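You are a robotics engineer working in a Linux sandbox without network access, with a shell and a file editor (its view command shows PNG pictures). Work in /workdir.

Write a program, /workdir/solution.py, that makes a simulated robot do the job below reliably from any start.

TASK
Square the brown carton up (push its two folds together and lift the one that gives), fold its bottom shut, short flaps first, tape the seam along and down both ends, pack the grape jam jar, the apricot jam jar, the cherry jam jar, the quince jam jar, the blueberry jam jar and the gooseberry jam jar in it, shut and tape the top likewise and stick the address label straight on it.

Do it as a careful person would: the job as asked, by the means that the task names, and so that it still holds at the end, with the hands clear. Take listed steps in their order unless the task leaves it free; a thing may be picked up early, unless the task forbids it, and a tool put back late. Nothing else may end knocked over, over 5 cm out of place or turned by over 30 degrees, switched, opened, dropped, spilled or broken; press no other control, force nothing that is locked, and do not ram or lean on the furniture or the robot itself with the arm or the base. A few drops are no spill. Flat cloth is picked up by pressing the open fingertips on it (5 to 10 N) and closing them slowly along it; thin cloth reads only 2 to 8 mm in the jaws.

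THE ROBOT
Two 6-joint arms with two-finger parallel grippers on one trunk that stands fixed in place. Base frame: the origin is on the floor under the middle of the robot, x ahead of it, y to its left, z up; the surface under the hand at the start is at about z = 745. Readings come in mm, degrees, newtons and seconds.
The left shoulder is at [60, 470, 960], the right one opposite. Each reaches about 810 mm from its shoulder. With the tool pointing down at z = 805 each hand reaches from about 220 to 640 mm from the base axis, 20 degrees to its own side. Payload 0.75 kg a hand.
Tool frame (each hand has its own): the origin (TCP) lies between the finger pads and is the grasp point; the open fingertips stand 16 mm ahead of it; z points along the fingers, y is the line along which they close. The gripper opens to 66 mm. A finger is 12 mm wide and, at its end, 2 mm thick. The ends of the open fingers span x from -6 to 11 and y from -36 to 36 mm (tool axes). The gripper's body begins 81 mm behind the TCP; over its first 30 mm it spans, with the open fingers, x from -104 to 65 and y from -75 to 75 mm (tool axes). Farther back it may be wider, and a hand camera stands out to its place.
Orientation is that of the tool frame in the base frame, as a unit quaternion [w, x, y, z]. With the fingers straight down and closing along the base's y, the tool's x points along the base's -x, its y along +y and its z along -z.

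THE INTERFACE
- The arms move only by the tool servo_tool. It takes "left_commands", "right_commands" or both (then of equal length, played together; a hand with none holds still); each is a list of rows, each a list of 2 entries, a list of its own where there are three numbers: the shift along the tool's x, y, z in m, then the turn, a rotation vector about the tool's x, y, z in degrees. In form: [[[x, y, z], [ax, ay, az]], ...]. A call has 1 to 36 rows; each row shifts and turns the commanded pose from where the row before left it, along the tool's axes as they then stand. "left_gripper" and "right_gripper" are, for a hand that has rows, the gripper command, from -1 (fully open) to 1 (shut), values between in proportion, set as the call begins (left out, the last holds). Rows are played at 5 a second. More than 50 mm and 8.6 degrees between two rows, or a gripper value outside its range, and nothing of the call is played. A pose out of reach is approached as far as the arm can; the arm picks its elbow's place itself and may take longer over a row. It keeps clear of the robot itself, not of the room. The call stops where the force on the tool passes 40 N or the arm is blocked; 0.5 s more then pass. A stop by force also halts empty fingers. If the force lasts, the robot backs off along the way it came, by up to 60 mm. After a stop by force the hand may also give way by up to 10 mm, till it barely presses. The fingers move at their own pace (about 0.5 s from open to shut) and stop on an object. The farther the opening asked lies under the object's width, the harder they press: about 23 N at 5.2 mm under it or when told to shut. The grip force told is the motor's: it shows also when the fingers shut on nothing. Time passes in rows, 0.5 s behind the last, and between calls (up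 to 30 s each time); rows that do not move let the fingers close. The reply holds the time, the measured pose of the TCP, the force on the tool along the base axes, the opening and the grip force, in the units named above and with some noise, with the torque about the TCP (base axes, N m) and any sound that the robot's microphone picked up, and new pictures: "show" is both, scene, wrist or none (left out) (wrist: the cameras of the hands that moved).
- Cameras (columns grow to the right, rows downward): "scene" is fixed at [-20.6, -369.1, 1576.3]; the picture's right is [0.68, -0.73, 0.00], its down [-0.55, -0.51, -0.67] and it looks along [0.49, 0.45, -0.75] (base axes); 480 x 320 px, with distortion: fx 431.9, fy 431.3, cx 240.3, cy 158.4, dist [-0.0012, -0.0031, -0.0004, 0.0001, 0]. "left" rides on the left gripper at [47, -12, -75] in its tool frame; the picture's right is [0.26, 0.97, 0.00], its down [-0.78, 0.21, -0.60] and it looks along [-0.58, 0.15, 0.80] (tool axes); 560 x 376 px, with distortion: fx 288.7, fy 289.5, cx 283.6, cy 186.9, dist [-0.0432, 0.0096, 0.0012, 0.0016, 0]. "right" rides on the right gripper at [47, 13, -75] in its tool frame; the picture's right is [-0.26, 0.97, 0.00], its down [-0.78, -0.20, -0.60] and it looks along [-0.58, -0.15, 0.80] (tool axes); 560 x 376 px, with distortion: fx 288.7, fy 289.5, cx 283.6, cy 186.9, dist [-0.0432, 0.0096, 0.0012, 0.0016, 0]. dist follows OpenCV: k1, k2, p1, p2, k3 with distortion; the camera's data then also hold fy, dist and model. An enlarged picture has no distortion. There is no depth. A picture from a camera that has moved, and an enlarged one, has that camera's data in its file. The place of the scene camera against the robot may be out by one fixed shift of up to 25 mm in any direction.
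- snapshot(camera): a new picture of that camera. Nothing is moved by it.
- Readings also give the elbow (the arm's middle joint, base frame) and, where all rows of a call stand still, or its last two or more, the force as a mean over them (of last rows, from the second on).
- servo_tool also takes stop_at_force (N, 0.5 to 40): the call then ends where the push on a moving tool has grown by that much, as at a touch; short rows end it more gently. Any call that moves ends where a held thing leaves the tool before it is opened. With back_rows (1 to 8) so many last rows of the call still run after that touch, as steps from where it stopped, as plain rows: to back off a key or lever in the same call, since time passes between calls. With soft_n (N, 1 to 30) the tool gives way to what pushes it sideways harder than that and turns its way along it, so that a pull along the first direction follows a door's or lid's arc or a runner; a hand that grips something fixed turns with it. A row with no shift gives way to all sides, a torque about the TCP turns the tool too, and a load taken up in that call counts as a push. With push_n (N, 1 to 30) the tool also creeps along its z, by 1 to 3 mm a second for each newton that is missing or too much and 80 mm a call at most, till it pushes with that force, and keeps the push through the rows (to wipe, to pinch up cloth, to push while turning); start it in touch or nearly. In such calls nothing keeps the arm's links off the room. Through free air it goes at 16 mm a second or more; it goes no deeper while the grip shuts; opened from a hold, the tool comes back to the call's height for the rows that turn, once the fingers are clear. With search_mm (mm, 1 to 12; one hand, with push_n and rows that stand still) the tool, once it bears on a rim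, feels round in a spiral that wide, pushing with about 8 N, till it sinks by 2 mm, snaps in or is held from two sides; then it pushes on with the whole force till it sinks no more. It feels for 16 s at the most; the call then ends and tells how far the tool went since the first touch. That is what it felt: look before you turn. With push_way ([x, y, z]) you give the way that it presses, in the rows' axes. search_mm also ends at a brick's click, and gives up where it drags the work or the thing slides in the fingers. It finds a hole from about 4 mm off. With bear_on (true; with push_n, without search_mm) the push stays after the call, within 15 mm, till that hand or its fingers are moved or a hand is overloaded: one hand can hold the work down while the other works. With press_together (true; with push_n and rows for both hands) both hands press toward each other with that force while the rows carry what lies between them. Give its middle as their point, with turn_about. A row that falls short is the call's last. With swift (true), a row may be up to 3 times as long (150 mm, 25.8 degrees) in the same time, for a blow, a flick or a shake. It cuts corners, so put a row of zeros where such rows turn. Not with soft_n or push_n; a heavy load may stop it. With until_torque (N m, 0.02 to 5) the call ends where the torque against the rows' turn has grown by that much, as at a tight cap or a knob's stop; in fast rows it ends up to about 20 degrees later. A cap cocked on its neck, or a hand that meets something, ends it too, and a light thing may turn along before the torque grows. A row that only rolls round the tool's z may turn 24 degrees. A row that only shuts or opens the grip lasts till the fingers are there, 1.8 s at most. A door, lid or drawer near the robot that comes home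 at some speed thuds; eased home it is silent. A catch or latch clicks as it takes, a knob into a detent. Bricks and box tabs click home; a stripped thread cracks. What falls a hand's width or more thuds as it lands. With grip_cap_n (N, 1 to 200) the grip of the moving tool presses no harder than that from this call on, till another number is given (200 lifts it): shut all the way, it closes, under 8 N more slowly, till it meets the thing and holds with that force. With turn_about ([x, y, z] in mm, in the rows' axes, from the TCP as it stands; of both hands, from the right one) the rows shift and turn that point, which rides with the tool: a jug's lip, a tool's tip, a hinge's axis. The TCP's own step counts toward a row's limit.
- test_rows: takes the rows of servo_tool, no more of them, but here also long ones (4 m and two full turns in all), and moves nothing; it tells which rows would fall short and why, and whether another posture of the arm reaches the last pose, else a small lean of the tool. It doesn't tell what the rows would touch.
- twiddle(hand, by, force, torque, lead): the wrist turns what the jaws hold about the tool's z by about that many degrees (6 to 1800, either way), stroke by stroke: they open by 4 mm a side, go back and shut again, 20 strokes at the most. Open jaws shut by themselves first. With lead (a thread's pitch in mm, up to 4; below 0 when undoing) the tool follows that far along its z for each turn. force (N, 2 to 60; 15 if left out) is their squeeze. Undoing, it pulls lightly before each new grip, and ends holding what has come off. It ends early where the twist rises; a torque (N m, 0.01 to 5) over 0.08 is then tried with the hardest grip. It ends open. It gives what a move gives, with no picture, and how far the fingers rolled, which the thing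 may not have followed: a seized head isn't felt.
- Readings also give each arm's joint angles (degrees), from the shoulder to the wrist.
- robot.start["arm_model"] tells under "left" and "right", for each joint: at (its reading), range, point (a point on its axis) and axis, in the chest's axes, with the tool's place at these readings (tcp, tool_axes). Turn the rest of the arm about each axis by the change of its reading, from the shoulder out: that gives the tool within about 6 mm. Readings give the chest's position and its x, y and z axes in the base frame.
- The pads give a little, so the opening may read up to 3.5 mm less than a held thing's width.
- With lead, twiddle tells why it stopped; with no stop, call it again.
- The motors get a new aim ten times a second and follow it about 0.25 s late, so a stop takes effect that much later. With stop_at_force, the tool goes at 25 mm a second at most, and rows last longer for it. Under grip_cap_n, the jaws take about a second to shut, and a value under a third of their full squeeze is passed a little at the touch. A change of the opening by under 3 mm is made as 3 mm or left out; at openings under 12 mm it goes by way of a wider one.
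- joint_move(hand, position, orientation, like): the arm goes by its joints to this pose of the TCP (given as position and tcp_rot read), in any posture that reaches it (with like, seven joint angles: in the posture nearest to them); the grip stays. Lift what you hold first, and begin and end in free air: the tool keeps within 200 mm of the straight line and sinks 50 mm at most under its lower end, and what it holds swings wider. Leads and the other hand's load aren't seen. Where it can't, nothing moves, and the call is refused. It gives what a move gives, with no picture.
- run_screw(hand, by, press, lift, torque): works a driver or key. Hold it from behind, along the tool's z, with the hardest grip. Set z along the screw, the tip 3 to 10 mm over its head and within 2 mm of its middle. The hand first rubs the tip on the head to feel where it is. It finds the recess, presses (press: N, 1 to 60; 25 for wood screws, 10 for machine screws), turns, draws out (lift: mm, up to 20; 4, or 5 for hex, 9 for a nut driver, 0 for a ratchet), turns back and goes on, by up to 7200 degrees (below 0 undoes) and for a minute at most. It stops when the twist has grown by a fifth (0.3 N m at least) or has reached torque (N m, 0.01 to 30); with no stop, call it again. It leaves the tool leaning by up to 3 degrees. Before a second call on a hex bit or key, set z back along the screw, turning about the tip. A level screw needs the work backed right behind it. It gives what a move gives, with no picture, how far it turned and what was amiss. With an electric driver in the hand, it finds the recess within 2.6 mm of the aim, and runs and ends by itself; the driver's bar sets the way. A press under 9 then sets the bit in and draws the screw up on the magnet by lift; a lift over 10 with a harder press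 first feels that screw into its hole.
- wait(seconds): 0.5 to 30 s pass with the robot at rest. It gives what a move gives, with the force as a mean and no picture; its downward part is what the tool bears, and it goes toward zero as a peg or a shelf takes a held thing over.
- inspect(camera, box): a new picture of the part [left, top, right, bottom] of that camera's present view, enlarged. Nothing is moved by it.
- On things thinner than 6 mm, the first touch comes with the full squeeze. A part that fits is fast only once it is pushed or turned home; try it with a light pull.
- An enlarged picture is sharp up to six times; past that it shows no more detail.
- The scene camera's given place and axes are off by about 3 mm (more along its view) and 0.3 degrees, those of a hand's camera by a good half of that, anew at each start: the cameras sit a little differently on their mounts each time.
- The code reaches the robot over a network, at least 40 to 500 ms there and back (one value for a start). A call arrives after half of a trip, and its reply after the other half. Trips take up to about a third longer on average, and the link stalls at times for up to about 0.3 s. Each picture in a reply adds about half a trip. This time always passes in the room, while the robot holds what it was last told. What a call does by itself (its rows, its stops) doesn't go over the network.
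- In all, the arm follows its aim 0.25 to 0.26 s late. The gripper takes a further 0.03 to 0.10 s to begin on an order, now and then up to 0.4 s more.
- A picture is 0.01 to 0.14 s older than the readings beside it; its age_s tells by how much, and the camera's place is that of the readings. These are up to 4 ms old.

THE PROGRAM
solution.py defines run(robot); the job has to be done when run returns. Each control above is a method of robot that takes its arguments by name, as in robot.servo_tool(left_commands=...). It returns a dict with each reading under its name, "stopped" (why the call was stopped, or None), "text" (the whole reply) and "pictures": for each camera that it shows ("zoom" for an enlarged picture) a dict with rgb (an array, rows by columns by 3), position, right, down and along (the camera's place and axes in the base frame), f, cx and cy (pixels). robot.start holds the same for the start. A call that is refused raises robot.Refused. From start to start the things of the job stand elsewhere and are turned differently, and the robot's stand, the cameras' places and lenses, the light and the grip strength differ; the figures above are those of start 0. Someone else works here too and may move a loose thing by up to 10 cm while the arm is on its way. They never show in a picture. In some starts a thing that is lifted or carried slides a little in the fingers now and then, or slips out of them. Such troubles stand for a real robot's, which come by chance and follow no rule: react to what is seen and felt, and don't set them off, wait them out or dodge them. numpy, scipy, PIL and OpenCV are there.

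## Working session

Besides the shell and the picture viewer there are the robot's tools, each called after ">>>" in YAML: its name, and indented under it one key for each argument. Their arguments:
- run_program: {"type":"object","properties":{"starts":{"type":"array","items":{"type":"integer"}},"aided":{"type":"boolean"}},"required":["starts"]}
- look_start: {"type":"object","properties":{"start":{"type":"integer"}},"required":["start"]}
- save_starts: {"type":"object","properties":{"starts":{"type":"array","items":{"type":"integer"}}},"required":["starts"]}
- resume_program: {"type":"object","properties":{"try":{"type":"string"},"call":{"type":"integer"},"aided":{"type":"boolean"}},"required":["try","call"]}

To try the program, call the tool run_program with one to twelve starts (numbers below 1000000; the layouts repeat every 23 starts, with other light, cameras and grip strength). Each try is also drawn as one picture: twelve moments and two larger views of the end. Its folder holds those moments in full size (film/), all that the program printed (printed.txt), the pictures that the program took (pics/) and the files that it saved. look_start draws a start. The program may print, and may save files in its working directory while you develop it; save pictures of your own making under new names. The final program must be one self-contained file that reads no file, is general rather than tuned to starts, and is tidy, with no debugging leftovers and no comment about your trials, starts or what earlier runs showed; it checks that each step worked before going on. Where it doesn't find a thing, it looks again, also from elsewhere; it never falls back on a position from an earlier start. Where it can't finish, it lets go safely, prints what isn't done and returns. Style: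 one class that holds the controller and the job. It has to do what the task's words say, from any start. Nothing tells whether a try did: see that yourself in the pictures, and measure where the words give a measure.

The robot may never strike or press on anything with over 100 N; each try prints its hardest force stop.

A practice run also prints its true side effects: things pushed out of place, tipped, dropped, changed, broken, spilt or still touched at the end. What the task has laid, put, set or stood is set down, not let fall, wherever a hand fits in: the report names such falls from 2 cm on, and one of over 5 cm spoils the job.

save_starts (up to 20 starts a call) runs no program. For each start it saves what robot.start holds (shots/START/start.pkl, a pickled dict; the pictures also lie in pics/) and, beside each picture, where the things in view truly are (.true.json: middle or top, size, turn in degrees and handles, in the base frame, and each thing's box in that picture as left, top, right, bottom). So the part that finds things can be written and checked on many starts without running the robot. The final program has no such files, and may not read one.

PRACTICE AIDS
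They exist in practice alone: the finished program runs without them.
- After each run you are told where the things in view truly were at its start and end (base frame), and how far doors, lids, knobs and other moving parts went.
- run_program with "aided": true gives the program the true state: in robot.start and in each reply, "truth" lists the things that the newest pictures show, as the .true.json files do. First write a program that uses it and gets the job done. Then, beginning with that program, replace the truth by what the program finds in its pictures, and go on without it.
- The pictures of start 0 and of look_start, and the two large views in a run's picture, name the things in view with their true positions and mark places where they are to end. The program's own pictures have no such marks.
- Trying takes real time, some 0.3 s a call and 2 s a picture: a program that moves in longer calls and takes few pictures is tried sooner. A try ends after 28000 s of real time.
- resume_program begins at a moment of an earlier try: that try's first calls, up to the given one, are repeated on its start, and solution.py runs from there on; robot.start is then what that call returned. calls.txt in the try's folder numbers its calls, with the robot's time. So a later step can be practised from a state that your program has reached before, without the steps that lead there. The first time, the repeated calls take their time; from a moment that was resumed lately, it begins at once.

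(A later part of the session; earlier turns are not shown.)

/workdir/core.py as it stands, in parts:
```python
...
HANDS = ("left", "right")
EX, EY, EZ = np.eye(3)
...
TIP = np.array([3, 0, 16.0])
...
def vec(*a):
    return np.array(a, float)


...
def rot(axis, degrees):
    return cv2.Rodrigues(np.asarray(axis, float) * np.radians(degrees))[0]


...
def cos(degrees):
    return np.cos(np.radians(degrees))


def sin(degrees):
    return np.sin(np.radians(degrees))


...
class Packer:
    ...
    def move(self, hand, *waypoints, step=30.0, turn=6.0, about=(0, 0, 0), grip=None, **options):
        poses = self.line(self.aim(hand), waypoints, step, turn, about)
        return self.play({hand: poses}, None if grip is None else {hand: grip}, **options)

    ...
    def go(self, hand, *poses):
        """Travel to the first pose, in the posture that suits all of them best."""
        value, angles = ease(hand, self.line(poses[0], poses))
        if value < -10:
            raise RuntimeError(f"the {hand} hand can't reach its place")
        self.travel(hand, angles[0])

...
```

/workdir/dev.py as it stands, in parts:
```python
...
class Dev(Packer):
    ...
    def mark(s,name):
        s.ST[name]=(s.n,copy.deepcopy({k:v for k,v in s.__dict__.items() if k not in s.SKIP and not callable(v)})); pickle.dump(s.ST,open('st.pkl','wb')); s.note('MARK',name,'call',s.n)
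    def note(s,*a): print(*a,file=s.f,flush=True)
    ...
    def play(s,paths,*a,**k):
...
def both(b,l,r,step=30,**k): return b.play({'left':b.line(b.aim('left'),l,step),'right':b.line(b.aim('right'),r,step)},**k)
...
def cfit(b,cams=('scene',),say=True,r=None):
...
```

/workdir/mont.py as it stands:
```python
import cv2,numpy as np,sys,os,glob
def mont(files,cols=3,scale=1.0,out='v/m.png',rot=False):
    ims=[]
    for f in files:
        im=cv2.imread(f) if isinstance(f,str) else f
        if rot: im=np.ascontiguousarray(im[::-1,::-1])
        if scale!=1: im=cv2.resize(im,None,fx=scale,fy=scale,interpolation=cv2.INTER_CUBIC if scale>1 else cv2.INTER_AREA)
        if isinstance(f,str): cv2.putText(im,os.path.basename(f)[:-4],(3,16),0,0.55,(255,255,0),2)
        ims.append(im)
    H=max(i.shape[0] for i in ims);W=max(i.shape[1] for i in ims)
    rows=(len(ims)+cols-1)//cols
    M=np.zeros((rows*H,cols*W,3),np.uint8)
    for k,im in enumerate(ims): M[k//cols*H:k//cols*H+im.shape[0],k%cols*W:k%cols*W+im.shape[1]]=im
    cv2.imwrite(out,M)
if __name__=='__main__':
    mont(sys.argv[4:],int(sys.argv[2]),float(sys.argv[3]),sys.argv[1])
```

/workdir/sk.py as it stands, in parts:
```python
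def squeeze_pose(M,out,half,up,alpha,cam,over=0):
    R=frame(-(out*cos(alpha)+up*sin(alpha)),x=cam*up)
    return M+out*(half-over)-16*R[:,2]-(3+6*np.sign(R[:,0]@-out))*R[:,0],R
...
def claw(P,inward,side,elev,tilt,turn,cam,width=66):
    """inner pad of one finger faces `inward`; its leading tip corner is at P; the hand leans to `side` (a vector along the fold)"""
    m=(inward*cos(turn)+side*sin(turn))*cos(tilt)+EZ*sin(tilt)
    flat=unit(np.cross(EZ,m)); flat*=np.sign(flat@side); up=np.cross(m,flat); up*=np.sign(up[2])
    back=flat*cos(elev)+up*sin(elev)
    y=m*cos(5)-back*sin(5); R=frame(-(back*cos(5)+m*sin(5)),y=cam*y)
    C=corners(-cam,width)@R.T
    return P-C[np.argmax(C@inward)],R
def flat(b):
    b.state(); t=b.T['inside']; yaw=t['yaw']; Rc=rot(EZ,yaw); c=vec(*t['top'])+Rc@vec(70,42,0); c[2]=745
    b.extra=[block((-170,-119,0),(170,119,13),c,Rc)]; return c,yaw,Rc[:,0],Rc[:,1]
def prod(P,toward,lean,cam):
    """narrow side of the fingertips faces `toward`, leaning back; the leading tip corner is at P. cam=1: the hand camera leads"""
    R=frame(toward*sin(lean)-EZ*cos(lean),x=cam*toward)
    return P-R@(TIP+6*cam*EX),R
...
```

```bash
cd /workdir && cat dev.py sk.py gun.py e17.py e8.py e13.py mk.sh show.sh; cat lay.py ana.py
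```

```text
import pickle, traceback, copy, time, os, glob
np.set_printoptions(precision=1,suppress=True,linewidth=250)
class Dev(Packer):
    SKIP=('robot','last','f','LOG','ST','n','picked')
    def __init__(s,robot):
        s.f=open('log.txt','w'); s.LOG=[]; s.ST={}; s.n=0; s.T={}
        super().__init__(robot); s.scene=robot.start['pictures'].get('scene'); s.absorb(robot.start)
        if 'RESUME' in globals():
            n,S=pickle.load(open('/workdir/runs/'+RESUME[0]+'/st.pkl','rb'))[RESUME[1]]; s.__dict__.update(S); s.n=n
    def absorb(s,r):
        for t in r.get('truth') or []: s.T[t['name'].replace('brown carton ','')]=t
    def mark(s,name):
        s.ST[name]=(s.n,copy.deepcopy({k:v for k,v in s.__dict__.items() if k not in s.SKIP and not callable(v)})); pickle.dump(s.ST,open('st.pkl','wb')); s.note('MARK',name,'call',s.n)
    def note(s,*a): print(*a,file=s.f,flush=True)
    def call(s,tool,**a):
        r=super().call(tool,**a); s.n+=1; s.absorb(r)
        s.LOG.append((s.n,tool,{k:v for k,v in a.items() if 'commands' not in k},r,dict(s.q),dict(s.offset),dict(s.mount))); return r
    def rep(s,tag,hands,r,want):
        o=f"{s.n} {tag} t{s.last['t']:.0f}"
        for h in hands:
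            p,R=s.measured(h); o+=f" |{h[0]} {p.round()} e{(p-want[h][0]).round()} r{rotvec(R@want[h][1].T).round()} F{np.array(r[h+'_ft_force']).round()} w{r[h+'_gripper_width']:.0f}"
        if r.get('stopped'): o+=' STOP '+r['stopped'][:130]
        for k in r:
            if k not in('text','truth','pictures','stopped','t','arm_model') and not k.startswith(('left_','right_','chest','left joints','right joints','stopped in')): o+=f' [{k}: {r[k]}]'
        o=o.replace('. ',' ').replace('.]',']').replace('-0 ','0 ').replace('-0]','0]')
        while '  ' in o: o=o.replace('  ',' ')
        s.note(o.replace('[ ','['))
    def play(s,paths,*a,**k):
        for h,v in paths.items():
            if s.track(h,v,s.q[h]) is None:
                q=s.q[h]
                for i,(p,R) in enumerate(v):
                    q2=ik(h,p,R,q)
                    if q2 is None or margin(q2-s.offset[h])<1.5: s.note('UNREACH',h,i,len(v),p,q,q2); break
                    q=q2
        r=super().play(paths,*a,**k); s.rep('play',paths,r,{h:v[-1] if v else s.aim(h) for h,v in paths.items()}); return r
    def swing(s,h,q):
        r=super().swing(h,q); s.rep('swing',[h],r,{h:fk(h,q)}); 
        if abs(s.read_joints(h)+s.offset[h]-q).max()>5: s.note('   POSTURE',q,s.read_joints(h))
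        return r
    def obstacles(s): return s.fixed+s.extra
    def world(s,start):
        import sys; sys.path.insert(0,'/workdir'); import lay; L=lay.layout(start)
        f=lambda k,lo,hi: block(lo,hi,vec(*L[k][0],745),rot(EZ,L[k][1]))
        s.fixed=[PLATFORM,block((0,-900,700),(900,900,745)),f('feeder',(-60,-84,0),(60,59,76)),f('board',(-135,-90,0),(135,90,10)),f('board',(-117,-72,0),(117,72,68)),block((0,-300,0),(20,300,400),vec(640,0,745),rot(EY,20))]; s.extra=[]
    def carton(s):
        """middle, axes from the truth of the front wall and a flap"""
        r=s.call('snapshot',camera='scene'); s.state(r=r); T={t['name'].replace('brown carton ',''):t for t in r['truth']}
        W={k:vec(*T[n]['centre']) for k,n in(('f','brown carton'),('k','back wall'),('l','left wall'),('r','right wall')) if n in T}
        Z=-vec(*[T[n] for n in('back wall','left wall','right wall') if n in T][0]['axis'])
        if 'f' in W and 'k' in W: M=(W['f']+W['k'])/2; X=np.cross(W['f']-W['k'],Z)
        else: M=(W['l']+W['r'])/2; X=W['r']-W['l']
        return M,frame(Z,x=X)
    def state(s,cam='scene',r=None):
        if r is None: r=s.call('snapshot',camera=cam)
        o=''
        for t in sorted(r.get('truth') or [],key=lambda t:t['name']):
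            n=t['name'].replace('brown carton ','')
            if 'now' in t and (abs(t['now'])<0.6 or n=='back wall' and 'left wall' in str(r['truth'])): continue
            if 'now' in t: o+=f" {''.join(w[0] for w in n.split()) if n[0]!='b' else 'k'+''.join(w[0] for w in n.split()[1:])}={t['now']:g}"
            elif n in('brown carton','red tape gun','inside') or 'tape' in n: o+=f" {n[-6:]}:{[int(x) for x in t.get('centre',t.get('top'))]} y{t.get('yaw')} t{t.get('tilt')}"
        s.note('   STATE',o); return r
    def zoom(s,P,half,cam='scene',c=None):
        c=c or s.scene
        X=np.array([c['right'],c['down'],c['along']])@(np.array(P,float)-c['position']); u=c['cx']+c['f']*X[0]/X[2]; v=c['cy']+c['f']*X[1]/X[2]; w=c['f']*half/X[2]
        h_,w_=c['rgb'].shape[:2]
        r=s.call('inspect',camera=cam,box=[int(max(0,u-1.5*w)),int(max(0,v-w)),int(min(w_,u+1.5*w)),int(min(h_,v+w))]); s.state(r=r); return r
    def cached_cal(s,start):
        for h,v in zip(HANDS,pickle.load(open('/workdir/cal.pkl','rb'))[start]):
            s.offset[h],s.mount[h]=v[:6],v[6:]; s.resync(h)
def run(robot):
    b=Dev(robot)
    try: job(b)
    except Exception: b.note(traceback.format_exc()); print('EXC')
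    pickle.dump(b.LOG,open('log.pkl','wb'))
def heading(az,el,x=None,y=None): return frame(rot(EZ,az)@rot(EY,el)@EX,x=x,y=y)
def wzoom(b,hand,P,half):
    """enlarged wrist picture round base point P"""
    p,R=b.measured(hand); pic=b.robot.start['pictures'][hand]
    w,x,y,z=b.robot.start[hand+'_tcp_rot']; R0=Rotation.from_quat([x,y,z,w]).as_matrix(); p0=vec(*b.robot.start[hand+'_position'])
    C=p+R@(R0.T@(vec(*pic['position'])-p0)+b.mount[hand][:3]); A=R@R0.T@np.array([pic['right'],pic['down'],pic['along']]).T
    X=(vec(*P)-C)@A; u=pic['cx']+pic['f']*X[0]/X[2]; v=pic['cy']+pic['f']*X[1]/X[2]; w=pic['f']*half/X[2]
    return b.call('inspect',camera=hand,box=[int(max(0,u-1.5*w)),int(max(0,v-w)),int(min(560,u+1.5*w)),int(min(376,v+w))])
def tip(d,P,t,x):
    t=np.radians(t); z=d*np.sin(t)-EZ*np.cos(t); R=frame(z,x=x); return P-16*z,R
def both(b,l,r,step=30,**k): return b.play({'left':b.line(b.aim('left'),l,step),'right':b.line(b.aim('right'),r,step)},**k)
def cam_at(hand,P,dist,az,el):
    """tool pose with the camera dist from P, looking along azimuth az, el degrees down; P lies 18 deg above the picture's middle"""
    d=rot(EZ,az)@rot(EY,el)@EX
    R=down(az,-(90-el)+20); return vec(*P)-dist*d-R@vec(47,-12*(1 if hand=='left' else -1),-75),R
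WALLS=('front','right','back','left')
def cmodel(A,R,th):
    """per wall: middle, way, inner normal. R columns: u (A to D), w (to the top), n"""
    u,w,n=R.T; s=u*cos(th)+n*sin(th); P=[A,A+200*u,A+200*u+140*s,A+140*s,A]; out={}
    for k,name in enumerate(WALLS):
        d=unit(P[k+1]-P[k]); m=np.cross(d,w); out[name]=((P[k]+P[k+1])/2-1.75*m,d,m,P[k],P[k+1])
    return out
def cfit(b,cams=('scene',),say=True,r=None):
    T={}
    for cam in ([None] if r else [])+list(cams if not r else ()):
        for t in (r if cam is None else b.call('snapshot',camera=cam)).get('truth') or []: T[t['name'].replace('brown carton ','')]=t
    fl={n:t for n,t in T.items() if n.endswith('flap')}
    def res(x):
        R=rot(x[3:6],1); M=cmodel(x[:3],R,x[6]); o=[]
        for n,t in T.items():
            if n=='brown carton': o+=list(M['front'][0]-t['centre'])
            elif n.endswith('wall'): o+=list(M[n.split()[0]][0]-t['centre'])+list(30*(-R[:,1]-t['axis']))+[2*((180-x[6] if n[0]=='b' else x[6])-t['now'])]
            elif n in fl:
                c,d,m,_,_=M[n.split()[0]]; sg=1 if 'top' in n else -1; h=48.5 if n[0] in 'fb' else 44.5; pv=c+sg*h*R[:,1]
                o+=list(pv-t['pivot'])+list(0.5*(pv+35.5*(sg*R[:,1]*cos(t['now'])+m*sin(t['now']))-t['centre']))+list(30*(sg*d-t['axis']))
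        return np.array(o)
    if len(res(np.zeros(7)))<12: b.note('   FIT few',list(T)); return getattr(b,'fit',None)
    s=min((least_squares(res,np.r_[300,0,750,v,th]) for v in ([0,0,0],[-90,0,0],[90,0,0],[0,0,100]) for th in(10,80)),key=lambda s:s.cost)
    R=rot(s.x[3:6],1); b.fit=s.x[:3],R,s.x[6]; b.flaps={**getattr(b,'flaps',{}),**{n:t['now'] for n,t in fl.items()}}
    if say: b.note('   FIT A',s.x[:3].round(1),'u',(np.degrees([np.arctan2(R[1,0],R[0,0]),np.arcsin(R[2,0])])).round(1),'w',R[:,1].round(2).tolist(),f'th {s.x[6]:.1f} rms {np.sqrt(np.mean(s.fun**2)):.1f}',' '.join(f"{n[0] if n[0]!='b' else 'k'}{n.split()[1][0]}={t['now']:.0f}" for n,t in sorted(fl.items()) if abs(t['now'])>0.9),[(n,t.get('centre')) for n,t in T.items() if 'tape' in n and 'gun' not in n] or '')
    return b.fit
def squeeze_pose(M,out,half,up,alpha,cam,over=0):
    R=frame(-(out*cos(alpha)+up*sin(alpha)),x=cam*up)
    return M+out*(half-over)-16*R[:,2]-(3+6*np.sign(R[:,0]@-out))*R[:,0],R
def carry(b,M0,A0,M1,A1,axis,spot,bottom=70,top=70,over=11):
    """axis: index of the squeezed local axis; spot: local contact offset"""
    half=(LONG,SHORT)[axis]; corners=skin(carton_boxes(np.zeros(3),np.eye(3),bottom,top)[0],999)
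    v=rotvec(A1@A0.T); n=max(4,int(np.linalg.norm(v)/5),int(np.linalg.norm(M1-M0)/15)); path=[(M0,A0)]
    for t in np.linspace(0,1,n+1):
        A=rot(v,t)@A0; M=M0+(M1-M0)*t; M[2]=745+12-(corners@A.T)[:,2].min(); path.append((M,A))
    path.append((M1+4*EZ,A1)); path.append((M1-2*EZ,A1))
    b.note('carton room',min(gaps(M+skin(carton_boxes(np.zeros(3),np.eye(3),bottom,top)[0],30)@A.T,b.fixed[:1]+b.fixed[2:]).min() for M,A in path))
    plan={}
    for hand in HANDS:
        o=np.eye(3)[axis]*np.sign((A0+A1)[1,axis])*-SIDE[hand]; best=(-999,)
        for alpha,rho,cam in itertools.product((15,25,35,45,55,65),range(-75,76,15),(1,-1)):
            up=rot(o,rho)@A0.T@EZ
            if (A1@up)[2]<0.2: continue
            f=lambda M,A,ov,up=up,alpha=alpha,cam=cam,o=o:squeeze_pose(M+A@spot,A@o,half,A@up,alpha,cam,ov)
            P=[f(M0,A0,-30)]+[f(M,A,0) for M,A in path[::2]]+[f(M1,A1,0),f(M1,A1,-30)]
            val,Q=ease(hand,P,b.fixed)
            if val>0: val=min(val,*[clearance(hand,q,carton_boxes(M,A,bottom,top),66,60)+15 for q,(M,A) in((Q[1],path[0]),)])
            if val>best[0]: best=(val,Q,f,alpha,rho,cam)
        plan[hand]=best; b.note(hand,best[0],best[3:],best[1][0],best[1][-1])
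    b.extra=carton_boxes(M0,A0,bottom,top)
    for hand in HANDS: b.travel(hand,plan[hand][1][0])
    f={h:plan[h][2] for h in HANDS}
    go=lambda L,step,turn=6,**k:b.play({h:b.line(b.aim(h),[f[h](*a) for a in L],step,turn) for h in HANDS},**k)
    go([(M0,A0,-8)],12,grips={h:66 for h in HANDS}); b.state(r=go([(M0,A0,over)],3,show='scene'))
    k=len(path)//2
    b.state(r=go([(M,A,over) for M,A in path[1:k]],20,show='scene'))
    b.state(r=go([(M,A,over) for M,A in path[k:]],20,show='scene'))
    go([(M1,A1,-5)],3); b.state(r=go([(M1,A1,-35)],10,show='scene'))
    b.extra=carton_boxes(M1,A1,bottom,top)
def hook_pose(P,ex,side,elev,tilt,turn,cam,width=66):
    """lowest inner tip corner of the far finger at P; the hand comes from the given side of the fold"""
    ey=np.cross(EZ,ex)*side
    m=unit(-ex*cos(turn)-ey*sin(turn))*cos(tilt)+EZ*sin(tilt)
    flat=unit(np.cross(EZ,m)); flat*=np.sign(flat@ey); up=np.cross(m,flat); up*=np.sign(up[2])
    back=flat*cos(elev)+up*sin(elev)
    y=m*cos(5)-back*sin(5); z=-(back*cos(5)+m*sin(5))
    R=frame(z,y=cam*y)
    return P-16*z+y*width/2+(6*np.sign(R[2,0])-3)*R[:,0],R
def stop_pose(P,yaw,lean):
    R=down(yaw,-lean); return P-16*R[:,2]+3*R[:,0]+12*sin(max(lean,0))*EZ,R
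def corners(side,width=66): return np.array([[3+x,side*width/2,16] for x in(-6,6)])
def claw(P,inward,side,elev,tilt,turn,cam,width=66):
    """inner pad of one finger faces `inward`; its leading tip corner is at P; the hand leans to `side` (a vector along the fold)"""
    m=(inward*cos(turn)+side*sin(turn))*cos(tilt)+EZ*sin(tilt)
    flat=unit(np.cross(EZ,m)); flat*=np.sign(flat@side); up=np.cross(m,flat); up*=np.sign(up[2])
    back=flat*cos(elev)+up*sin(elev)
    y=m*cos(5)-back*sin(5); R=frame(-(back*cos(5)+m*sin(5)),y=cam*y)
    C=corners(-cam,width)@R.T
    return P-C[np.argmax(C@inward)],R
def flat(b):
    b.state(); t=b.T['inside']; yaw=t['yaw']; Rc=rot(EZ,yaw); c=vec(*t['top'])+Rc@vec(70,42,0); c[2]=745
    b.extra=[block((-170,-119,0),(170,119,13),c,Rc)]; return c,yaw,Rc[:,0],Rc[:,1]
def prod(P,toward,lean,cam):
    """narrow side of the fingertips faces `toward`, leaning back; the leading tip corner is at P. cam=1: the hand camera leads"""
    R=frame(toward*sin(lean)-EZ*cos(lean),x=cam*toward)
    return P-R@(TIP+6*cam*EX),R
def thin(P,toward,lean,x):
    R=frame(toward*sin(lean)-EZ*cos(lean),x=x); return P-R@TIP-1.6*R[:,1]*np.sign(R[:,1]@toward),R
ROLLER=vec(230,-35,0)
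def gun_axes(s,psi):
    X=-np.cos(np.radians(psi))*EZ+np.sin(np.radians(psi))*s; Z=np.cross(EZ,s); return np.c_[X,np.cross(Z,X),Z]
def gstate(b,cam='scene'):
    b.T.pop('red tape gun',0); r=b.call('snapshot',camera=cam); g=b.T.get('red tape gun')
    if g:
        p,R=b.measured('right'); Rg=R@b.gR.T; o=p-Rg@b.gp
        b.note('   GUN handle err',(vec(*g['handles'][0])-o)@Rg,'centre',(vec(*g['centre'])-o)@Rg,g['yaw'],g['tilt'],[ (k,v) for k,v in g.items() if k not in('name','centre','size','yaw','tilt','foot_top_z','handles','box')],[t for t in r['truth'] if 'tape' in t['name'] and 'gun' not in t['name']])
RESUME=('026_start4','a')
def job(b):
    b.push={h:np.r_[0,0,0,TIP] for h in HANDS}; dz,dr=-3.2*EZ,-3.7*EZ
    c,yaw,ex,ey=flat(b); b.fixed=b.fixed[:5]; A=c-170*ex; B=c+170*ex
    g=lambda y,z:thin(A+120*ex-y*ey+z*EZ+dr,ey,30,-ex)
    f=lambda P,tilt=16:claw(P+dz+10*ey,-ex,ey,50,tilt,-3,1)
    b.go('right',g(135,45),g(110,0)); b.go('left',f(B+10*ex+45*EZ),f(B))
    b.move('right',g(135,20),grip=0)
    for y,z in ((135,-3),(135,9),(122,9),(116,9),(116,6),(116,3),(116,-2)):
        Packer.move(b,'right',g(y,z),step=2); e=b.measured('right')[0]-b.aim('right')[0]
        b.note(f'y {e@ey-y:.1f} z {z+e[2]:.1f} Fz',b.last['right_ft_force'][2]); cfit(b)
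    b.move('right',g(116,0),pushes={'right':-6*EZ+2*ey}); A,R,_=cfit(b); ex=R[:,0]; c=A+170*ex; c[2]=745; B=c+170*ex; b.mark('b')
    b.move('left',f(B+10*ex+20*EZ),f(B+10*ex+3*EZ),step=4)
    def arc(th,over=0,low=0): return c+(30+140*cos(th)-over+low*-cos(th))*ex+(3.5+(140-low)*sin(th))*EZ
    cfit(b,r=b.move('left',f(arc(0,4)),step=3,pushes={'left':-2*ex},show='scene'))
    for th in (6,12,20,30): cfit(b,r=b.move('left',f(arc(th,4,2)),step=4,show='both'))
    if b.fit[2]<15: return
    for t0,t1 in ((35,45),(50,70),(75,90),(95,105)): cfit(b,r=b.move('left',*[f(arc(th,0,8),16+th/4) for th in range(t0,t1+1,5)],step=12,show='both'))
    cfit(b,r=b.move('left',*[f(arc(th,0,8),16+th/4) for th in range(100,54,-5)],f(arc(55,-20,-20),30),step=15,pushes={'left':0*ex},show='both'))
    b.mark('c')
RESUME=('014_start19','a')
def job(b):
    t=b.T['left wall']; Rc=rot(EZ,b.T['inside']['yaw']); ex=Rc[:,0]; c=vec(*t['pivot'])-40*ex; c[2]=745
    A=c-102*ex+1*EZ; B=c+242*ex+8*EZ; W=40
    def pl(P):
        p,R=tip(-ex,P,15,Rc[:,1]); return p-W/2*R[:,1]*np.sign(R[:,1]@ex),R
    pr=lambda P: tip(ex,P,38,Rc[:,1])
    both(b,[pl(B+12*ex+15*EZ)],[pr(A-12*ex+15*EZ)],grips={'left':W})
    both(b,[pl(B+12*ex),pl(B)],[pr(A-12*ex),pr(A)],4)
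    b.state(r=both(b,[pl(B-18*ex+3*EZ)],[pr(A+16*ex)],2))
    def arc(th,over=0,dz=0): return c+(103+140*np.cos(np.radians(th))-over)*ex+(3+140*np.sin(np.radians(th))+dz)*EZ
    b.state(r=both(b,[pl(arc(10,22))],[pr(A+16*ex)],2))
    b.state(r=both(b,[pl(arc(20,20))],[pr(A+14*ex)],4))
    b.state(r=both(b,[pl(arc(30,8))],[pr(A+4*ex)],6))
    b.state(r=both(b,[pl(arc(th,2,-2)) for th in range(35,86,5)],[pr(A+2*ex)],8))
    b.state(r=b.move('left',pl(arc(88,0,-8)),step=3))
    b.move('right',pr(A-30*ex+30*EZ),pr(A-90*ex+150*EZ)); b.state()
    b.mark('b')
    for top in (120,130,140):
        b.state(r=b.move('left',*[pl(arc(th,0,-8)) for th in range(90,top+1,5)],step=15))
        b.state(r=b.move('left',*[pl(arc(th,0,-4)) for th in range(top,top-46,-5)],step=15))
        b.state(r=b.move('left',pl(arc(top-45,-25,25)))); b.zoom(c+[0,0,70],170)
        b.move('left',pl(arc(70,-20,25)),pl(arc(70,-20,0)),pl(arc(88,0,0)),pl(arc(88,0,-8)),step=10)
RESUME=('026_start4','a')
def flat(b):
    b.state(); t=b.T['inside']; yaw=t['yaw']; Rc=rot(EZ,yaw); c=vec(*t['top'])+Rc@vec(70,42,0); c[2]=745
    b.extra=[block((-170,-119,0),(170,119,13),c,Rc)]; return c,yaw,Rc[:,0],Rc[:,1]
def job(b):
    c,yaw,ex,ey=flat(b); b.fixed=b.fixed[:5]
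    def edge(c,yaw,side,x,over,dz=0):
        R=rot(EZ,yaw); return squeeze_pose(c+R[:,0]*x+(1+dz)*EZ,side*R[:,1],123,EZ,78,1,over)
    c1=vec(403,45,745); y1=0
    for h,sd in(('left',1),('right',-1)): b.go(h,edge(c,yaw,sd,-70,-12,40),edge(c1,y1,sd,-70,0))
    two=lambda L,step,**k:both(b,[edge(c,y,1,-70,o,dz) for c,y,o,dz in L],[edge(c,y,-1,-70,o,dz) for c,y,o,dz in L],step,**k)
    two([(c,yaw,-10,15)],20,grips={'left':66,'right':66}); two([(c,yaw,-10,0)],5)
    two([(c,yaw,5,0)],3); two([(c1,y1,5,0)],10); two([(c1,y1,-10,0),(c1,y1,-15,60)],8)
    c,yaw,ex,ey=flat(b); A=c-170*ex; B=c+170*ex; b.note(A,B)
    f=lambda P:hook_pose(P+20*ey,ex,1,45,7,8,1); g=lambda P,lean=-6:stop_pose(P-10*ey,yaw,lean)
    b.go('right',g(A-6*ex+50*EZ)); b.go('left',f(B+9*ex+40*EZ),f(B)); 
    both(b,[f(B+9*ex+12*EZ)],[g(A-6*ex+12*EZ)],grips={'left':66,'right':0})
    both(b,[f(B+9*ex-5*EZ)],[g(A-6*ex-5*EZ)],2)
    dz=b.measured('left')[0][2]-f(B)[0][2]; dr=b.measured('right')[0][2]-g(A)[0][2]; b.note('table at',dz,dr)
    b.move('right',g(A+2*ex+(dr-1)*EZ),step=2); c,yaw,ex,ey=flat(b); A=c-170*ex+(dr-1)*EZ; B=c+170*ex+(7+dz)*EZ
    b.move('left',f(B+7*ex),step=3); b.settle('left',1); b.c,b.dz,b.dr=c,dz,dr; b.mark('b')
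    b.state(r=both(b,[f(B-18*ex)],[g(A+14*ex)],2,show='both'))
    def arc(th,over=0): return c+(30+140*cos(th)-over)*ex+(2.5+140*sin(th)+dz)*EZ
    for th,o in ((6,20),(10,22),(15,24),(20,24)):
        b.state(r=both(b,[f(arc(th,o))],[g(A+16*ex)],2,show='both'))
#!/bin/sh
cd /workdir; (sed '/^def run(robot)/,$d' core.py; cat dev.py "$@") > solution.py; python3 -m py_compile solution.py
#!/bin/sh
# show.sh [cols] [scale] [glob]
rm -f /workdir/v/a.png; D=$(ls -dt /workdir/runs/* | head -1); echo $D; date +%H:%M; cut -c1-250 $D/log.txt | tail -${N:-60}; python3 /workdir/mont.py /workdir/v/a.png ${1:-3} ${2:-1} $(ls $D/pics/${3:-*zoom}.png | grep -v /000_) 2>/dev/null
import json,glob,numpy as np,cv2
from core import rot,EZ
def rect(c,yaw,a,b): return np.array([c[:2]+rot(EZ,yaw)[:2,:2]@[i*a/2,j*b/2] for i,j in((1,1),(-1,1),(-1,-1),(1,-1))])
def layout(s):
    T={}
    for f in glob.glob(f'/workdir/shots/{s}/pics/*.true.json'):
        for t in json.load(open(f))['things']: T[t['name']]=t
    l=T['address label']; i=T['brown carton inside']
    J=np.array([T[n+' jam jar']['centre'][:2] for n in 'grape apricot cherry quince blueberry gooseberry'.split() if n+' jam jar' in T])
    u=np.linalg.svd(J-J.mean(0))[2][0]; by=np.degrees(np.arctan2(u[1],u[0]))
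    Rl=rot(EZ,l['yaw'])[:2,:2]; Ri=rot(EZ,i['yaw'])[:2,:2]
    return dict(J=J,board=(J.mean(0),by),feeder=(np.array(l['centre'][:2])+Rl@[0,26],l['yaw']),label=(np.array(l['centre'][:2]),l['yaw']),flat=(np.array(i['top'][:2])+Ri@[70,42],i['yaw']))
if __name__=='__main__':
    im=np.full((4*290,6*270,3),255,np.uint8)
    for s in range(23):
        L=layout(s); o=np.array([s%6*270+135,s//6*290+280])
        px=lambda P:(o+np.c_[-np.atleast_2d(P)[:,1],-np.atleast_2d(P)[:,0]+100]*0.25*1.0*np.array([1,1])).astype(np.int32)
        for k,sz,col in(('board',(270,180),(0,150,200)),('feeder',(120,118),(0,0,0)),('flat',(340,240),(0,80,160)),('label',(76,114),(0,0,255))): cv2.polylines(im,[px(rect(*L[k],*sz))],True,col)
        for j in L['J']: cv2.circle(im,tuple(px(j)[0].tolist()),6,(0,150,0))
        cv2.polylines(im,[px(np.array([[160,-520],[160,520]]))],False,(120,120,120)); cv2.polylines(im,[px(np.array([[400,-520],[400,520]]))],False,(220,220,220)); cv2.polylines(im,[px(np.array([[100,0],[700,0]]))],False,(220,220,220)); cv2.putText(im,str(s),tuple((o+[-120,-140]).tolist()),0,0.6,(0,0,0))
    im=np.vstack([im[k*290+120:k*290+285] for k in range(4)])
    cv2.imwrite('v/b.png',im)
import pickle,sys,glob
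from core import *
np.set_printoptions(precision=1,suppress=True,linewidth=200)
class R0: pass
def load(run):
    """list of (call, name, view) for all pictures of a run"""
    out=[]; last=None
    for n,tool,a,r,q,off,mount in pickle.load(open(glob.glob(f'/workdir/runs/{run}*')[0]+'/log.pkl','rb')):
        if 'left_position' in r: last=r
        for name,pic in (r.get('pictures') or {}).items() if last else ():
            hand=a.get('camera') if name=='zoom' else name
            b=Packer.__new__(Packer); b.last=last; b.offset=off; b.mount=mount
            out.append((n,name,b.view(pic,hand if hand in HANDS else None),r))
    return out
def ortho(v,o,ax,ay,xr,yr,s,grid=10):
    x,y=np.meshgrid(np.arange(xr[0],xr[1],1/s),np.arange(yr[1],yr[0],-1/s))
    im=sample(v['rgb'],project(v,o+x[...,None]*ax+y[...,None]*ay))[...,::-1].copy()
    if grid:
        ov=im.copy()
        for gx in range(int(np.ceil(xr[0]/grid))*grid,int(xr[1]),grid):
            u=int((gx-xr[0])*s); cv2.line(ov,(u,0),(u,im.shape[0]),(255,255,0),1)
            if gx%(2*grid)==0: cv2.putText(im,str(gx),(u+1,10),0,0.35,(255,255,255),1)
        for gy in range(int(np.ceil(yr[0]/grid))*grid,int(yr[1]),grid):
            u=int((yr[1]-gy)*s); cv2.line(ov,(0,u),(im.shape[1],u),(255,255,0),1)
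            if gy%(2*grid)==0: cv2.putText(im,str(gy),(1,u-1),0,0.35,(255,255,255),1)
        im=cv2.addWeighted(im,0.75,ov,0.25,0)
    return im
```

View /workdir/start0/pics/000_scene.png

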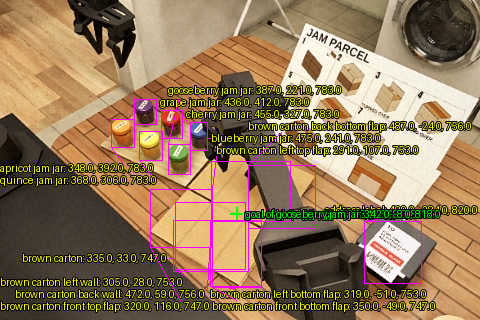

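```bash
cd /workdir && cat > e18.py <<'E'
RESUME=('026_start4','a')
def job(b):
    b.push={h:np.r_[0,0,0,TIP] for h in HANDS}; dz,dr=-3.2*EZ,-3.7*EZ
    c,yaw,ex,ey=flat(b); b.fixed=b.fixed[:5]; A=c-170*ex; B=c+170*ex
    def edge(c,yaw,side,x,over,dz=0):
        R=rot(EZ,yaw); return squeeze_pose(c+R[:,0]*x+(1+dz)*EZ,side*R[:,1],123,EZ,78,1,over)
    c1=vec(400,45,745); y1=0
    for h,sd in(('left',1),('right',-1)): b.go(h,edge(c,yaw,sd,-70,-12,40),edge(c1,y1,sd,-70,0))
    two=lambda L,step,**k:both(b,[edge(c,y,1,-70,o,dz) for c,y,o,dz in L],[edge(c,y,-1,-70,o,dz) for c,y,o,dz in L],step,**k)
    two([(c,yaw,-10,15)],20,grips={'left':66,'right':66}); two([(c,yaw,-10,0)],5)
    two([(c,yaw,5,0)],3); two([(c1,y1,5,0)],10); two([(c1,y1,-10,0),(c1,y1,-15,60)],8)
    c,yaw,ex,ey=flat(b); A=c-170*ex; B=c+170*ex; b.note(A,B)
    f=lambda P,tilt=16:claw(P+dz+10*ey,-ex,ey,50,tilt,-3,1)
    g=lambda P,lean=0:prod(P+dr+10*ey,ex,lean,-1)
    b.go('right',g(A-5*ex+50*EZ)); b.go('left',f(B+10*ex+45*EZ),f(B)); b.mark('a')
    both(b,[f(B+10*ex+15*EZ)],[g(A-6*ex+15*EZ)],grips={'left':66,'right':0})
    both(b,[f(B+10*ex+3*EZ)],[g(A-6*ex)],3,pushes={'right':-4*EZ})
    b.move('right',g(A-1*ex),step=2); A,R,_=cfit(b); ex=R[:,0]; c=A+170*ex; c[2]=745; B=c+170*ex; A=c-170*ex; b.mark('b')
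    def arc(th,over=0,low=0): return c+(30+140*cos(th)-over+low*-cos(th))*ex+(3.5+(140-low)*sin(th))*EZ
    cfit(b,r=b.move('left',f(arc(0,2)),step=3,pushes={'left':-2*ex},show='scene'))
    for th in (4,8,12): cfit(b,r=b.move('left',f(arc(th,2,2)),step=4,show='scene'))
    for H in (6,10,15,20):
        cfit(b,r=b.play({'left':[f(arc(12,2,2))]*4,'right':[g(A-ex)]*4},pushes={'left':-H*ex,'right':H*ex-4*EZ},show='both'))
        if b.fit[2]>10: break
    for th in (18,25,35): cfit(b,r=b.move('left',f(arc(th,2,2)),step=4,show='scene'))
E
./mk.sh sk.py e18.py
```

```text
(no output)
```

>>> resume_program:
  try: "026_start4"
  call: 14
  aided: true

```text
start 4: the program ran to its end; ended at 86 s after 27 calls; force stops 0; side effects: none; picture: runs/038_start4/film.png
truly, at the start (base frame, mm): grape jam jar middle [544.0, 383.0, 783.0], turned 126.0 degrees; brown carton inside top [317.0, -5.0, 818.0], turned 0.0 degrees; apricot jam jar middle [503.0, 463.0, 783.0], turned 104.0 degrees; cherry jam jar middle [467.0, 342.0, 783.0], turned 138.0 degrees; quince jam jar middle [425.0, 422.0, 783.0], turned 113.0 degrees; blueberry jam jar middle [389.0, 301.0, 783.0], turned 118.0 degrees; gooseberry jam jar middle [347.0, 381.0, 783.0], turned 130.0 degrees; address label middle [443.0, -176.0, 820.0], turned -87.0 degrees; brown carton left wall middle [286.0, 37.0, 753.0], turned to 2.0 degrees (shut 90.0, open 0.0); brown carton left bottom flap middle [287.0, -43.0, 753.0], turned to 0.0 degrees (shut 90.0, open 0.0); brown carton left top flap middle [286.0, 116.0, 753.0], turned to 0.0 degrees (shut 90.0, open 0.0); brown carton front bottom flap middle [317.0, -47.0, 747.0], turned to 0.0 degrees (shut 90.0, open 0.0); brown carton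 front top flap middle [316.0, 121.0, 747.0], turned to 0.0 degrees (shut 90.0, open 0.0); brown carton back wall middle [456.0, 38.0, 756.0], turned to 178.0 degrees (shut 90.0, open 0.0); brown carton back bottom flap middle [457.0, -46.0, 756.0], turned to 0.0 degrees (shut 90.0, open 0.0); brown carton back top flap middle [456.0, 121.0, 756.0], turned to 0.0 degrees (shut 90.0, open 0.0)
truly, at the end (base frame, mm): brown carton middle [321.0, 45.0, 747.0], turned 1.0 degrees; grape jam jar middle [544.0, 383.0, 783.0], turned 126.0 degrees; brown carton inside top [322.0, 3.0, 818.0], turned 1.0 degrees; apricot jam jar middle [503.0, 463.0, 783.0], turned 104.0 degrees; cherry jam jar middle [467.0, 342.0, 783.0], turned 138.0 degrees; quince jam jar middle [425.0, 422.0, 783.0], turned 113.0 degrees; blueberry jam jar middle [389.0, 301.0, 783.0], turned 118.0 degrees; gooseberry jam jar middle [347.0, 381.0, 783.0], turned 130.0 degrees; address label middle [443.0, -176.0, 820.0], turned -87.0 degrees; brown carton left wall middle [291.0, 44.0, 753.0], turned to 2.0 degrees (shut 90.0, open 0.0); brown carton back wall middle [461.0, 46.0, 756.0], turned to 178.0 degrees (shut 90.0, open 0.0); brown carton left top flap middle [290.0, 124.0, 753.0], turned to -0.0 degrees (shut 90.0, open 0.0); brown carton left bottom flap middle [292.0, -36.0, 753.0], turned to 0.2 degrees (shut 90.0, open 0.0); brown carton front top flap middle [320.0, 129.0, 747.0], turned to 0.0 degrees (shut 90.0, open 0.0); brown carton front bottom flap middle [322.0, -39.0, 747.0], turned to 0.0 degrees (shut 90.0, open 0.0); brown carton back bottom flap middle [462.0, -37.0, 756.0], turned to 0.0 degrees (shut 90.0, open 0.0)
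truly, parts that move: brown carton left wall turns from 90 (shut) to 0 (open) degrees: 2 at the start, 2 to 2 on the way, 2 at the end; brown carton left bottom flap turns from 90 (shut) to 0 (open) degrees: 0 at the start, 0 to 0.2 on the way, 0.2 at the end; brown carton left top flap turns from 90 (shut) to 0 (open) degrees: 0 at the start, 0 to 0 on the way, -0 at the end; brown carton front bottom flap turns from 90 (shut) to 0 (open) degrees: 0 at the start, 0 to 0 on the way, 0 at the end; brown carton front top flap turns from 90 (shut) to 0 (open) degrees: 0 at the start, 0 to 0 on the way, 0 at the end; brown carton back wall turns from 90 (shut) to 0 (open) degrees: 178 at the start, 178 to 178 on the way, 178 at the end; brown carton back bottom flap turns from 90 (shut) to 0 (open) degrees: 0 at the start, 0 to 0 on the way, 0 at the end; brown carton back top flap turns from 90 (shut) to 0 (open) degrees: 0 at the start, 0 to 0 on the way, 0 at the end
```

```bash
cd /workdir && N=45 ./show.sh 3 1 '*left'
```

```text
/workdir/runs/038_start4
02:22
   STATE  carton:[317, 37, 747] y0.0 t0 inside:[317, -5, 818] y0.0 tNone lw=2
16 swing t26 |l [321 182 805] e[4 -2 5] r[0 -1 0] F[1 0 4] w66
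17 swing t28 |r [317 -108 796] e[0 2 -4] r[0 0 1] F[6 8 -4] w0
18 play t30 |l [316 182 775] e[-1 0 0] r[0 0 0] F[-2 1 0] w66 |r [318 -106 776] e[1 3 1] r[0 0 0] F[2 2 0] w66
19 play t32 |l [317 182 759] e[0 -1 -1] r[0 0 0] F[1 -2 -2] w66 |r [318 -107 760] e[1 1 0] r[0 0 0] F[-1 -2 0] w66
20 play t35 |l [316 168 760] e[-1 1 0] r[0 0 0] F[-3 4 0] w66 |r [317 -94 760] e[0 -1 0] r[0 0 0] F[-2 -3 -2] w66
21 play t36 |l [330 176 760] e[0 1 0] r[0 0 0] F[-2 3 -1] w66 |r [333 -85 761] e[3 0 1] r[0 0 0] F[0 -1 0] w66
22 play t40 |l [330 195 820] e[0 0 0] r[0 0 0] F[-1 1 -1] w66 |r [329 -104 818] e[-1 1 -2] r[0 0 0] F[0 -1 -2] w66
   STATE  carton:[329, 48, 747] y0.0 t0 inside:[329, 6, 818] y0.0 tNone lw=2
[229.  48. 745.] [569.  48. 745.]
24 swing t43 |r [220 58 813] e[-1 0 6] r[0 0 0] F[-4 -14 2] w66
25 swing t45 |l [547 62 883] e[-2 -1 6] r[0 0 0] F[-16 9 0] w66
26 swing t47 |l [550 59 819] e[1 -3 12] r[0 -1 0] F[2 -2 3] w66
MARK a call 26
27 play t48 |l [549 61 784] e[0 -2 6] r[0 -1 0] F[-6 3 4] w66 |r [220 58 784] e[0 0 11] r[0 0 0] F[0 2 3] w0 [right hand out of reach, approached as far as the arm can: row 2 (row 2: the arm would meet the robot's body; short by 10.0 mm and 0.0 degre
28 play t50 |l [550 61 764] e[1 -2 -1] r[0 0 0] F[-14 8 3] w66 |r [221 60 779] e[1 2 22] r[1 0 0] F[0 -6 3] w0 [right hand out of reach, approached as far as the arm can: row 5 (row 5: the arm would meet the robot's body; short by 4.0 mm and 0.0 degr
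29 play t54 |r [225 65 767] e[0 7 10] r[1 -1 1] F[1 0 0] w0
   FIT A [228.5  46.8 748.8] u [0.4 0. ] w [-0.01, 1.0, -0.0] th 2.1 rms 0.2  
MARK b call 30
31 play t58 |l [538 64 760] e[2 0 -6] r[0 -1 0] F[-5 5 2] w66
   FIT A [224.3  45.9 748.9] u [0.6 0. ] w [-0.01, 1.0, -0.0] th 2.1 rms 0.2  
32 play t60 |l [530 61 764] e[-4 -3 -12] r[0 0 -1] F[-4 2 -2] w66
   FIT A [215.5  45.2 748.8] u [0.4 0. ] w [-0.01, 1.0, -0.0] th 2.1 rms 0.2  
33 play t62 |l [529 61 773] e[-4 -2 -12] r[0 0 -1] F[-3 2 -2] w66
   FIT A [214.4  45.1 748.8] u [0.5 0. ] w [-0.01, 1.0, -0.0] th 2.1 rms 0.2  
34 play t65 |l [527 60 783] e[-4 -3 -12] r[0 0 -1] F[1 0 -3] w66
   FIT A [214.4  45.1 748.8] u [0.5 0. ] w [-0.01, 1.0, -0.0] th 2.1 rms 0.2  
35 play t68 |l [519 54 782] e[-13 -9 -13] r[0 1 -2] F[-2 2 -1] w66 |r [237 59 763] e[12 2 6] r[1 -1 -1] F[-2 -1 0] w0
   FIT A [214.7  45.3 748.5] u [0.4 0.2] w [-0.01, 1.0, -0.0] th 2.0 rms 0.2  
36 play t71 |l [509 44 782] e[-22 -19 -13] r[0 1 -3] F[4 -1 -2] w66 |r [252 53 764] e[28 -4 6] r[1 -1 -2] F[-2 -2 1] w0
   FIT A [217.4  45.1 748.5] u [0.5 0.2] w [-0.01, 1.0, -0.0] th 2.0 rms 0.2  
37 play t74 |l [496 34 781] e[-36 -30 -14] r[0 1 -5] F[2 -2 -1] w66 |r [271 48 765] e[47 -9 7] r[1 -2 -4] F[0 3 0] w0
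   FIT A [221.4  43.8 748.6] u [0.6 0.2] w [-0.01, 1.0, -0.0] th 2.0 rms 0.2  
38 play t76 |l [483 25 781] e[-48 -38 -14] r[1 2 -7] F[-4 2 0] w66 |r [290 40 766] e[66 -17 8] r[1 -2 -5] F[-5 -8 1] w0
   FIT A [221.3  43.7 748.6] u [0.7 0.1] w [-0.01, 1.0, -0.0] th 2.0 rms 0.2  
39 play t80 |l [478 25 791] e[-50 -39 -18] r[1 2 -7] F[0 -1 -2] w66
   FIT A [221.3  43.7 748.6] u [0.7 0.1] w [-0.01, 1.0, -0.0] th 2.0 rms 0.2  
40 play t82 |l [471 26 808] e[-50 -38 -17] r[1 2 -7] F[-6 4 -2] w66
   FIT A [221.3  43.7 748.6] u [0.7 0.1] w [-0.01, 1.0, -0.0] th 2.0 rms 0.2  
41 play t85 |l [461 26 829] e[-49 -37 -16] r[1 2 -7] F[1 0 -2] w66
   FIT A [221.3  43.7 748.6] u [0.7 0.1] w [-0.01, 1.0, -0.0] th 2.0 rms 0.2  
```

```bash
cd /workdir && cat > e18.py <<'E'
RESUME=('038_start4','a')
def job(b):
    dz,dr=-3.2*EZ,-3.7*EZ
    c,yaw,ex,ey=flat(b); b.fixed=b.fixed[:5]; A=c-170*ex; B=c+170*ex
    f=lambda P,tilt=16:claw(P+dz+10*ey,-ex,ey,50,tilt,-8,1)
    g=lambda P,lean=-12:prod(P+dr+10*ey,ex,lean,-1)
    both(b,[f(B+10*ex+15*EZ)],[g(A-8*ex+50*EZ),g(A-8*ex+15*EZ)],grips={'left':66,'right':0})
    both(b,[f(B+10*ex)],[g(A-8*ex)],3,pushes={'right':-4*EZ,'left':-2*EZ})
    b.move('right',g(A-2*ex),step=2); A,R,_=cfit(b); ex=R[:,0]; c=A+170*ex; c[2]=745; B=c+170*ex; A=c-170*ex; b.mark('b')
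    def arc(th,over=0,low=0): return c+(30+140*cos(th)-over+low*-cos(th))*ex+((140-low)*sin(th))*EZ
    cfit(b,r=b.move('left',f(arc(0,4)),step=3,show='both'))
    cfit(b,r=b.play({'left':[f(arc(0,4))]*4,'right':[g(A-2*ex)]*4},pushes={'left':-4*ex,'right':4*ex-6*EZ},show='scene'))
    for th in (4,8,12): cfit(b,r=b.move('left',f(arc(th,4)),step=4,show='scene'))
    for H in (7,10,15):
        cfit(b,r=b.play({'left':[f(arc(12,4))]*4,'right':[g(A-2*ex)]*4},pushes={'left':-H*ex,'right':H*ex-6*EZ},show='both'))
        if b.fit[2]>10: break
    for th in (18,25,35): cfit(b,r=b.move('left',f(arc(th,4)),step=4,show='scene'))
E
./mk.sh sk.py e18.py
```

```text
(no output)
```

>>> resume_program:
  try: "038_start4"
  call: 26
  aided: true

```text
start 4: the program ran to its end; ended at 86 s after 16 calls; force stops 0; side effects: jam carton right is still touched; jam carton left is still touched; picture: runs/039_start4/film.png
truly, at the start (base frame, mm): grape jam jar middle [544.0, 383.0, 783.0], turned 126.0 degrees; brown carton inside top [317.0, -5.0, 818.0], turned 0.0 degrees; apricot jam jar middle [503.0, 463.0, 783.0], turned 104.0 degrees; cherry jam jar middle [467.0, 342.0, 783.0], turned 138.0 degrees; quince jam jar middle [425.0, 422.0, 783.0], turned 113.0 degrees; blueberry jam jar middle [389.0, 301.0, 783.0], turned 118.0 degrees; gooseberry jam jar middle [347.0, 381.0, 783.0], turned 130.0 degrees; address label middle [443.0, -176.0, 820.0], turned -87.0 degrees; brown carton left wall middle [286.0, 37.0, 753.0], turned to 2.0 degrees (shut 90.0, open 0.0); brown carton left bottom flap middle [287.0, -43.0, 753.0], turned to 0.0 degrees (shut 90.0, open 0.0); brown carton left top flap middle [286.0, 116.0, 753.0], turned to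 0.0 degrees (shut 90.0, open 0.0); brown carton front bottom flap middle [317.0, -47.0, 747.0], turned to 0.0 degrees (shut 90.0, open 0.0); brown carton front top flap middle [316.0, 121.0, 747.0], turned to 0.0 degrees (shut 90.0, open 0.0); brown carton back wall middle [456.0, 38.0, 756.0], turned to 178.0 degrees (shut 90.0, open 0.0); brown carton back bottom flap middle [457.0, -46.0, 756.0], turned to 0.0 degrees (shut 90.0, open 0.0); brown carton back top flap middle [456.0, 121.0, 756.0], turned to 0.0 degrees (shut 90.0, open 0.0)
truly, at the end (base frame, mm): brown carton middle [319.0, 46.0, 775.0], turned 1.0 degrees; grape jam jar middle [544.0, 383.0, 783.0], turned 126.0 degrees; brown carton inside top [299.0, 3.0, 844.0], turned 1.0 degrees; apricot jam jar middle [503.0, 463.0, 783.0], turned 104.0 degrees; cherry jam jar middle [467.0, 342.0, 783.0], turned 138.0 degrees; quince jam jar middle [425.0, 422.0, 783.0], turned 113.0 degrees; blueberry jam jar middle [389.0, 301.0, 783.0], turned 118.0 degrees; gooseberry jam jar middle [347.0, 381.0, 783.0], turned 130.0 degrees; address label middle [443.0, -176.0, 820.0], turned -87.0 degrees; brown carton right wall middle [481.0, 49.0, 826.0], turned to 2.0 degrees (shut 90.0, open 0.0); brown carton left wall middle [288.0, 45.0, 772.0], turned to 2.0 degrees (shut 90.0, open 0.0); brown carton back wall middle [450.0, 49.0, 823.0], turned to 178.0 degrees (shut 90.0, open 0.0); brown carton right top flap middle [479.0, 129.0, 826.0], turned to -0.0 degrees (shut 90.0, open 0.0); brown carton left top flap middle [286.0, 125.0, 772.0], turned to -0.0 degrees (shut 90.0, open 0.0); brown carton back top flap middle [448.0, 133.0, 823.0], turned to 0.0 degrees (shut 90.0, open 0.0); brown carton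 left bottom flap middle [290.0, -35.0, 772.0], turned to 0.2 degrees (shut 90.0, open 0.0)
truly, parts that move: brown carton left wall turns from 90 (shut) to 0 (open) degrees: 2 at the start, 2 to 2 on the way, 2 at the end; brown carton left bottom flap turns from 90 (shut) to 0 (open) degrees: 0 at the start, 0 to 0.2 on the way, 0.2 at the end; brown carton left top flap turns from 90 (shut) to 0 (open) degrees: 0 at the start, 0 to 0 on the way, -0 at the end; brown carton front bottom flap turns from 90 (shut) to 0 (open) degrees: 0 at the start, 0 to 0 on the way, 0 at the end; brown carton front top flap turns from 90 (shut) to 0 (open) degrees: 0 at the start, 0 to 0 on the way, 0 at the end; brown carton back wall turns from 90 (shut) to 0 (open) degrees: 178 at the start, 178 to 178 on the way, 178 at the end; brown carton back bottom flap turns from 90 (shut) to 0 (open) degrees: 0 at the start, 0 to 0 on the way, 0 at the end; brown carton back top flap turns from 90 (shut) to 0 (open) degrees: 0 at the start, 0 to 0 on the way, 0 at the end
```

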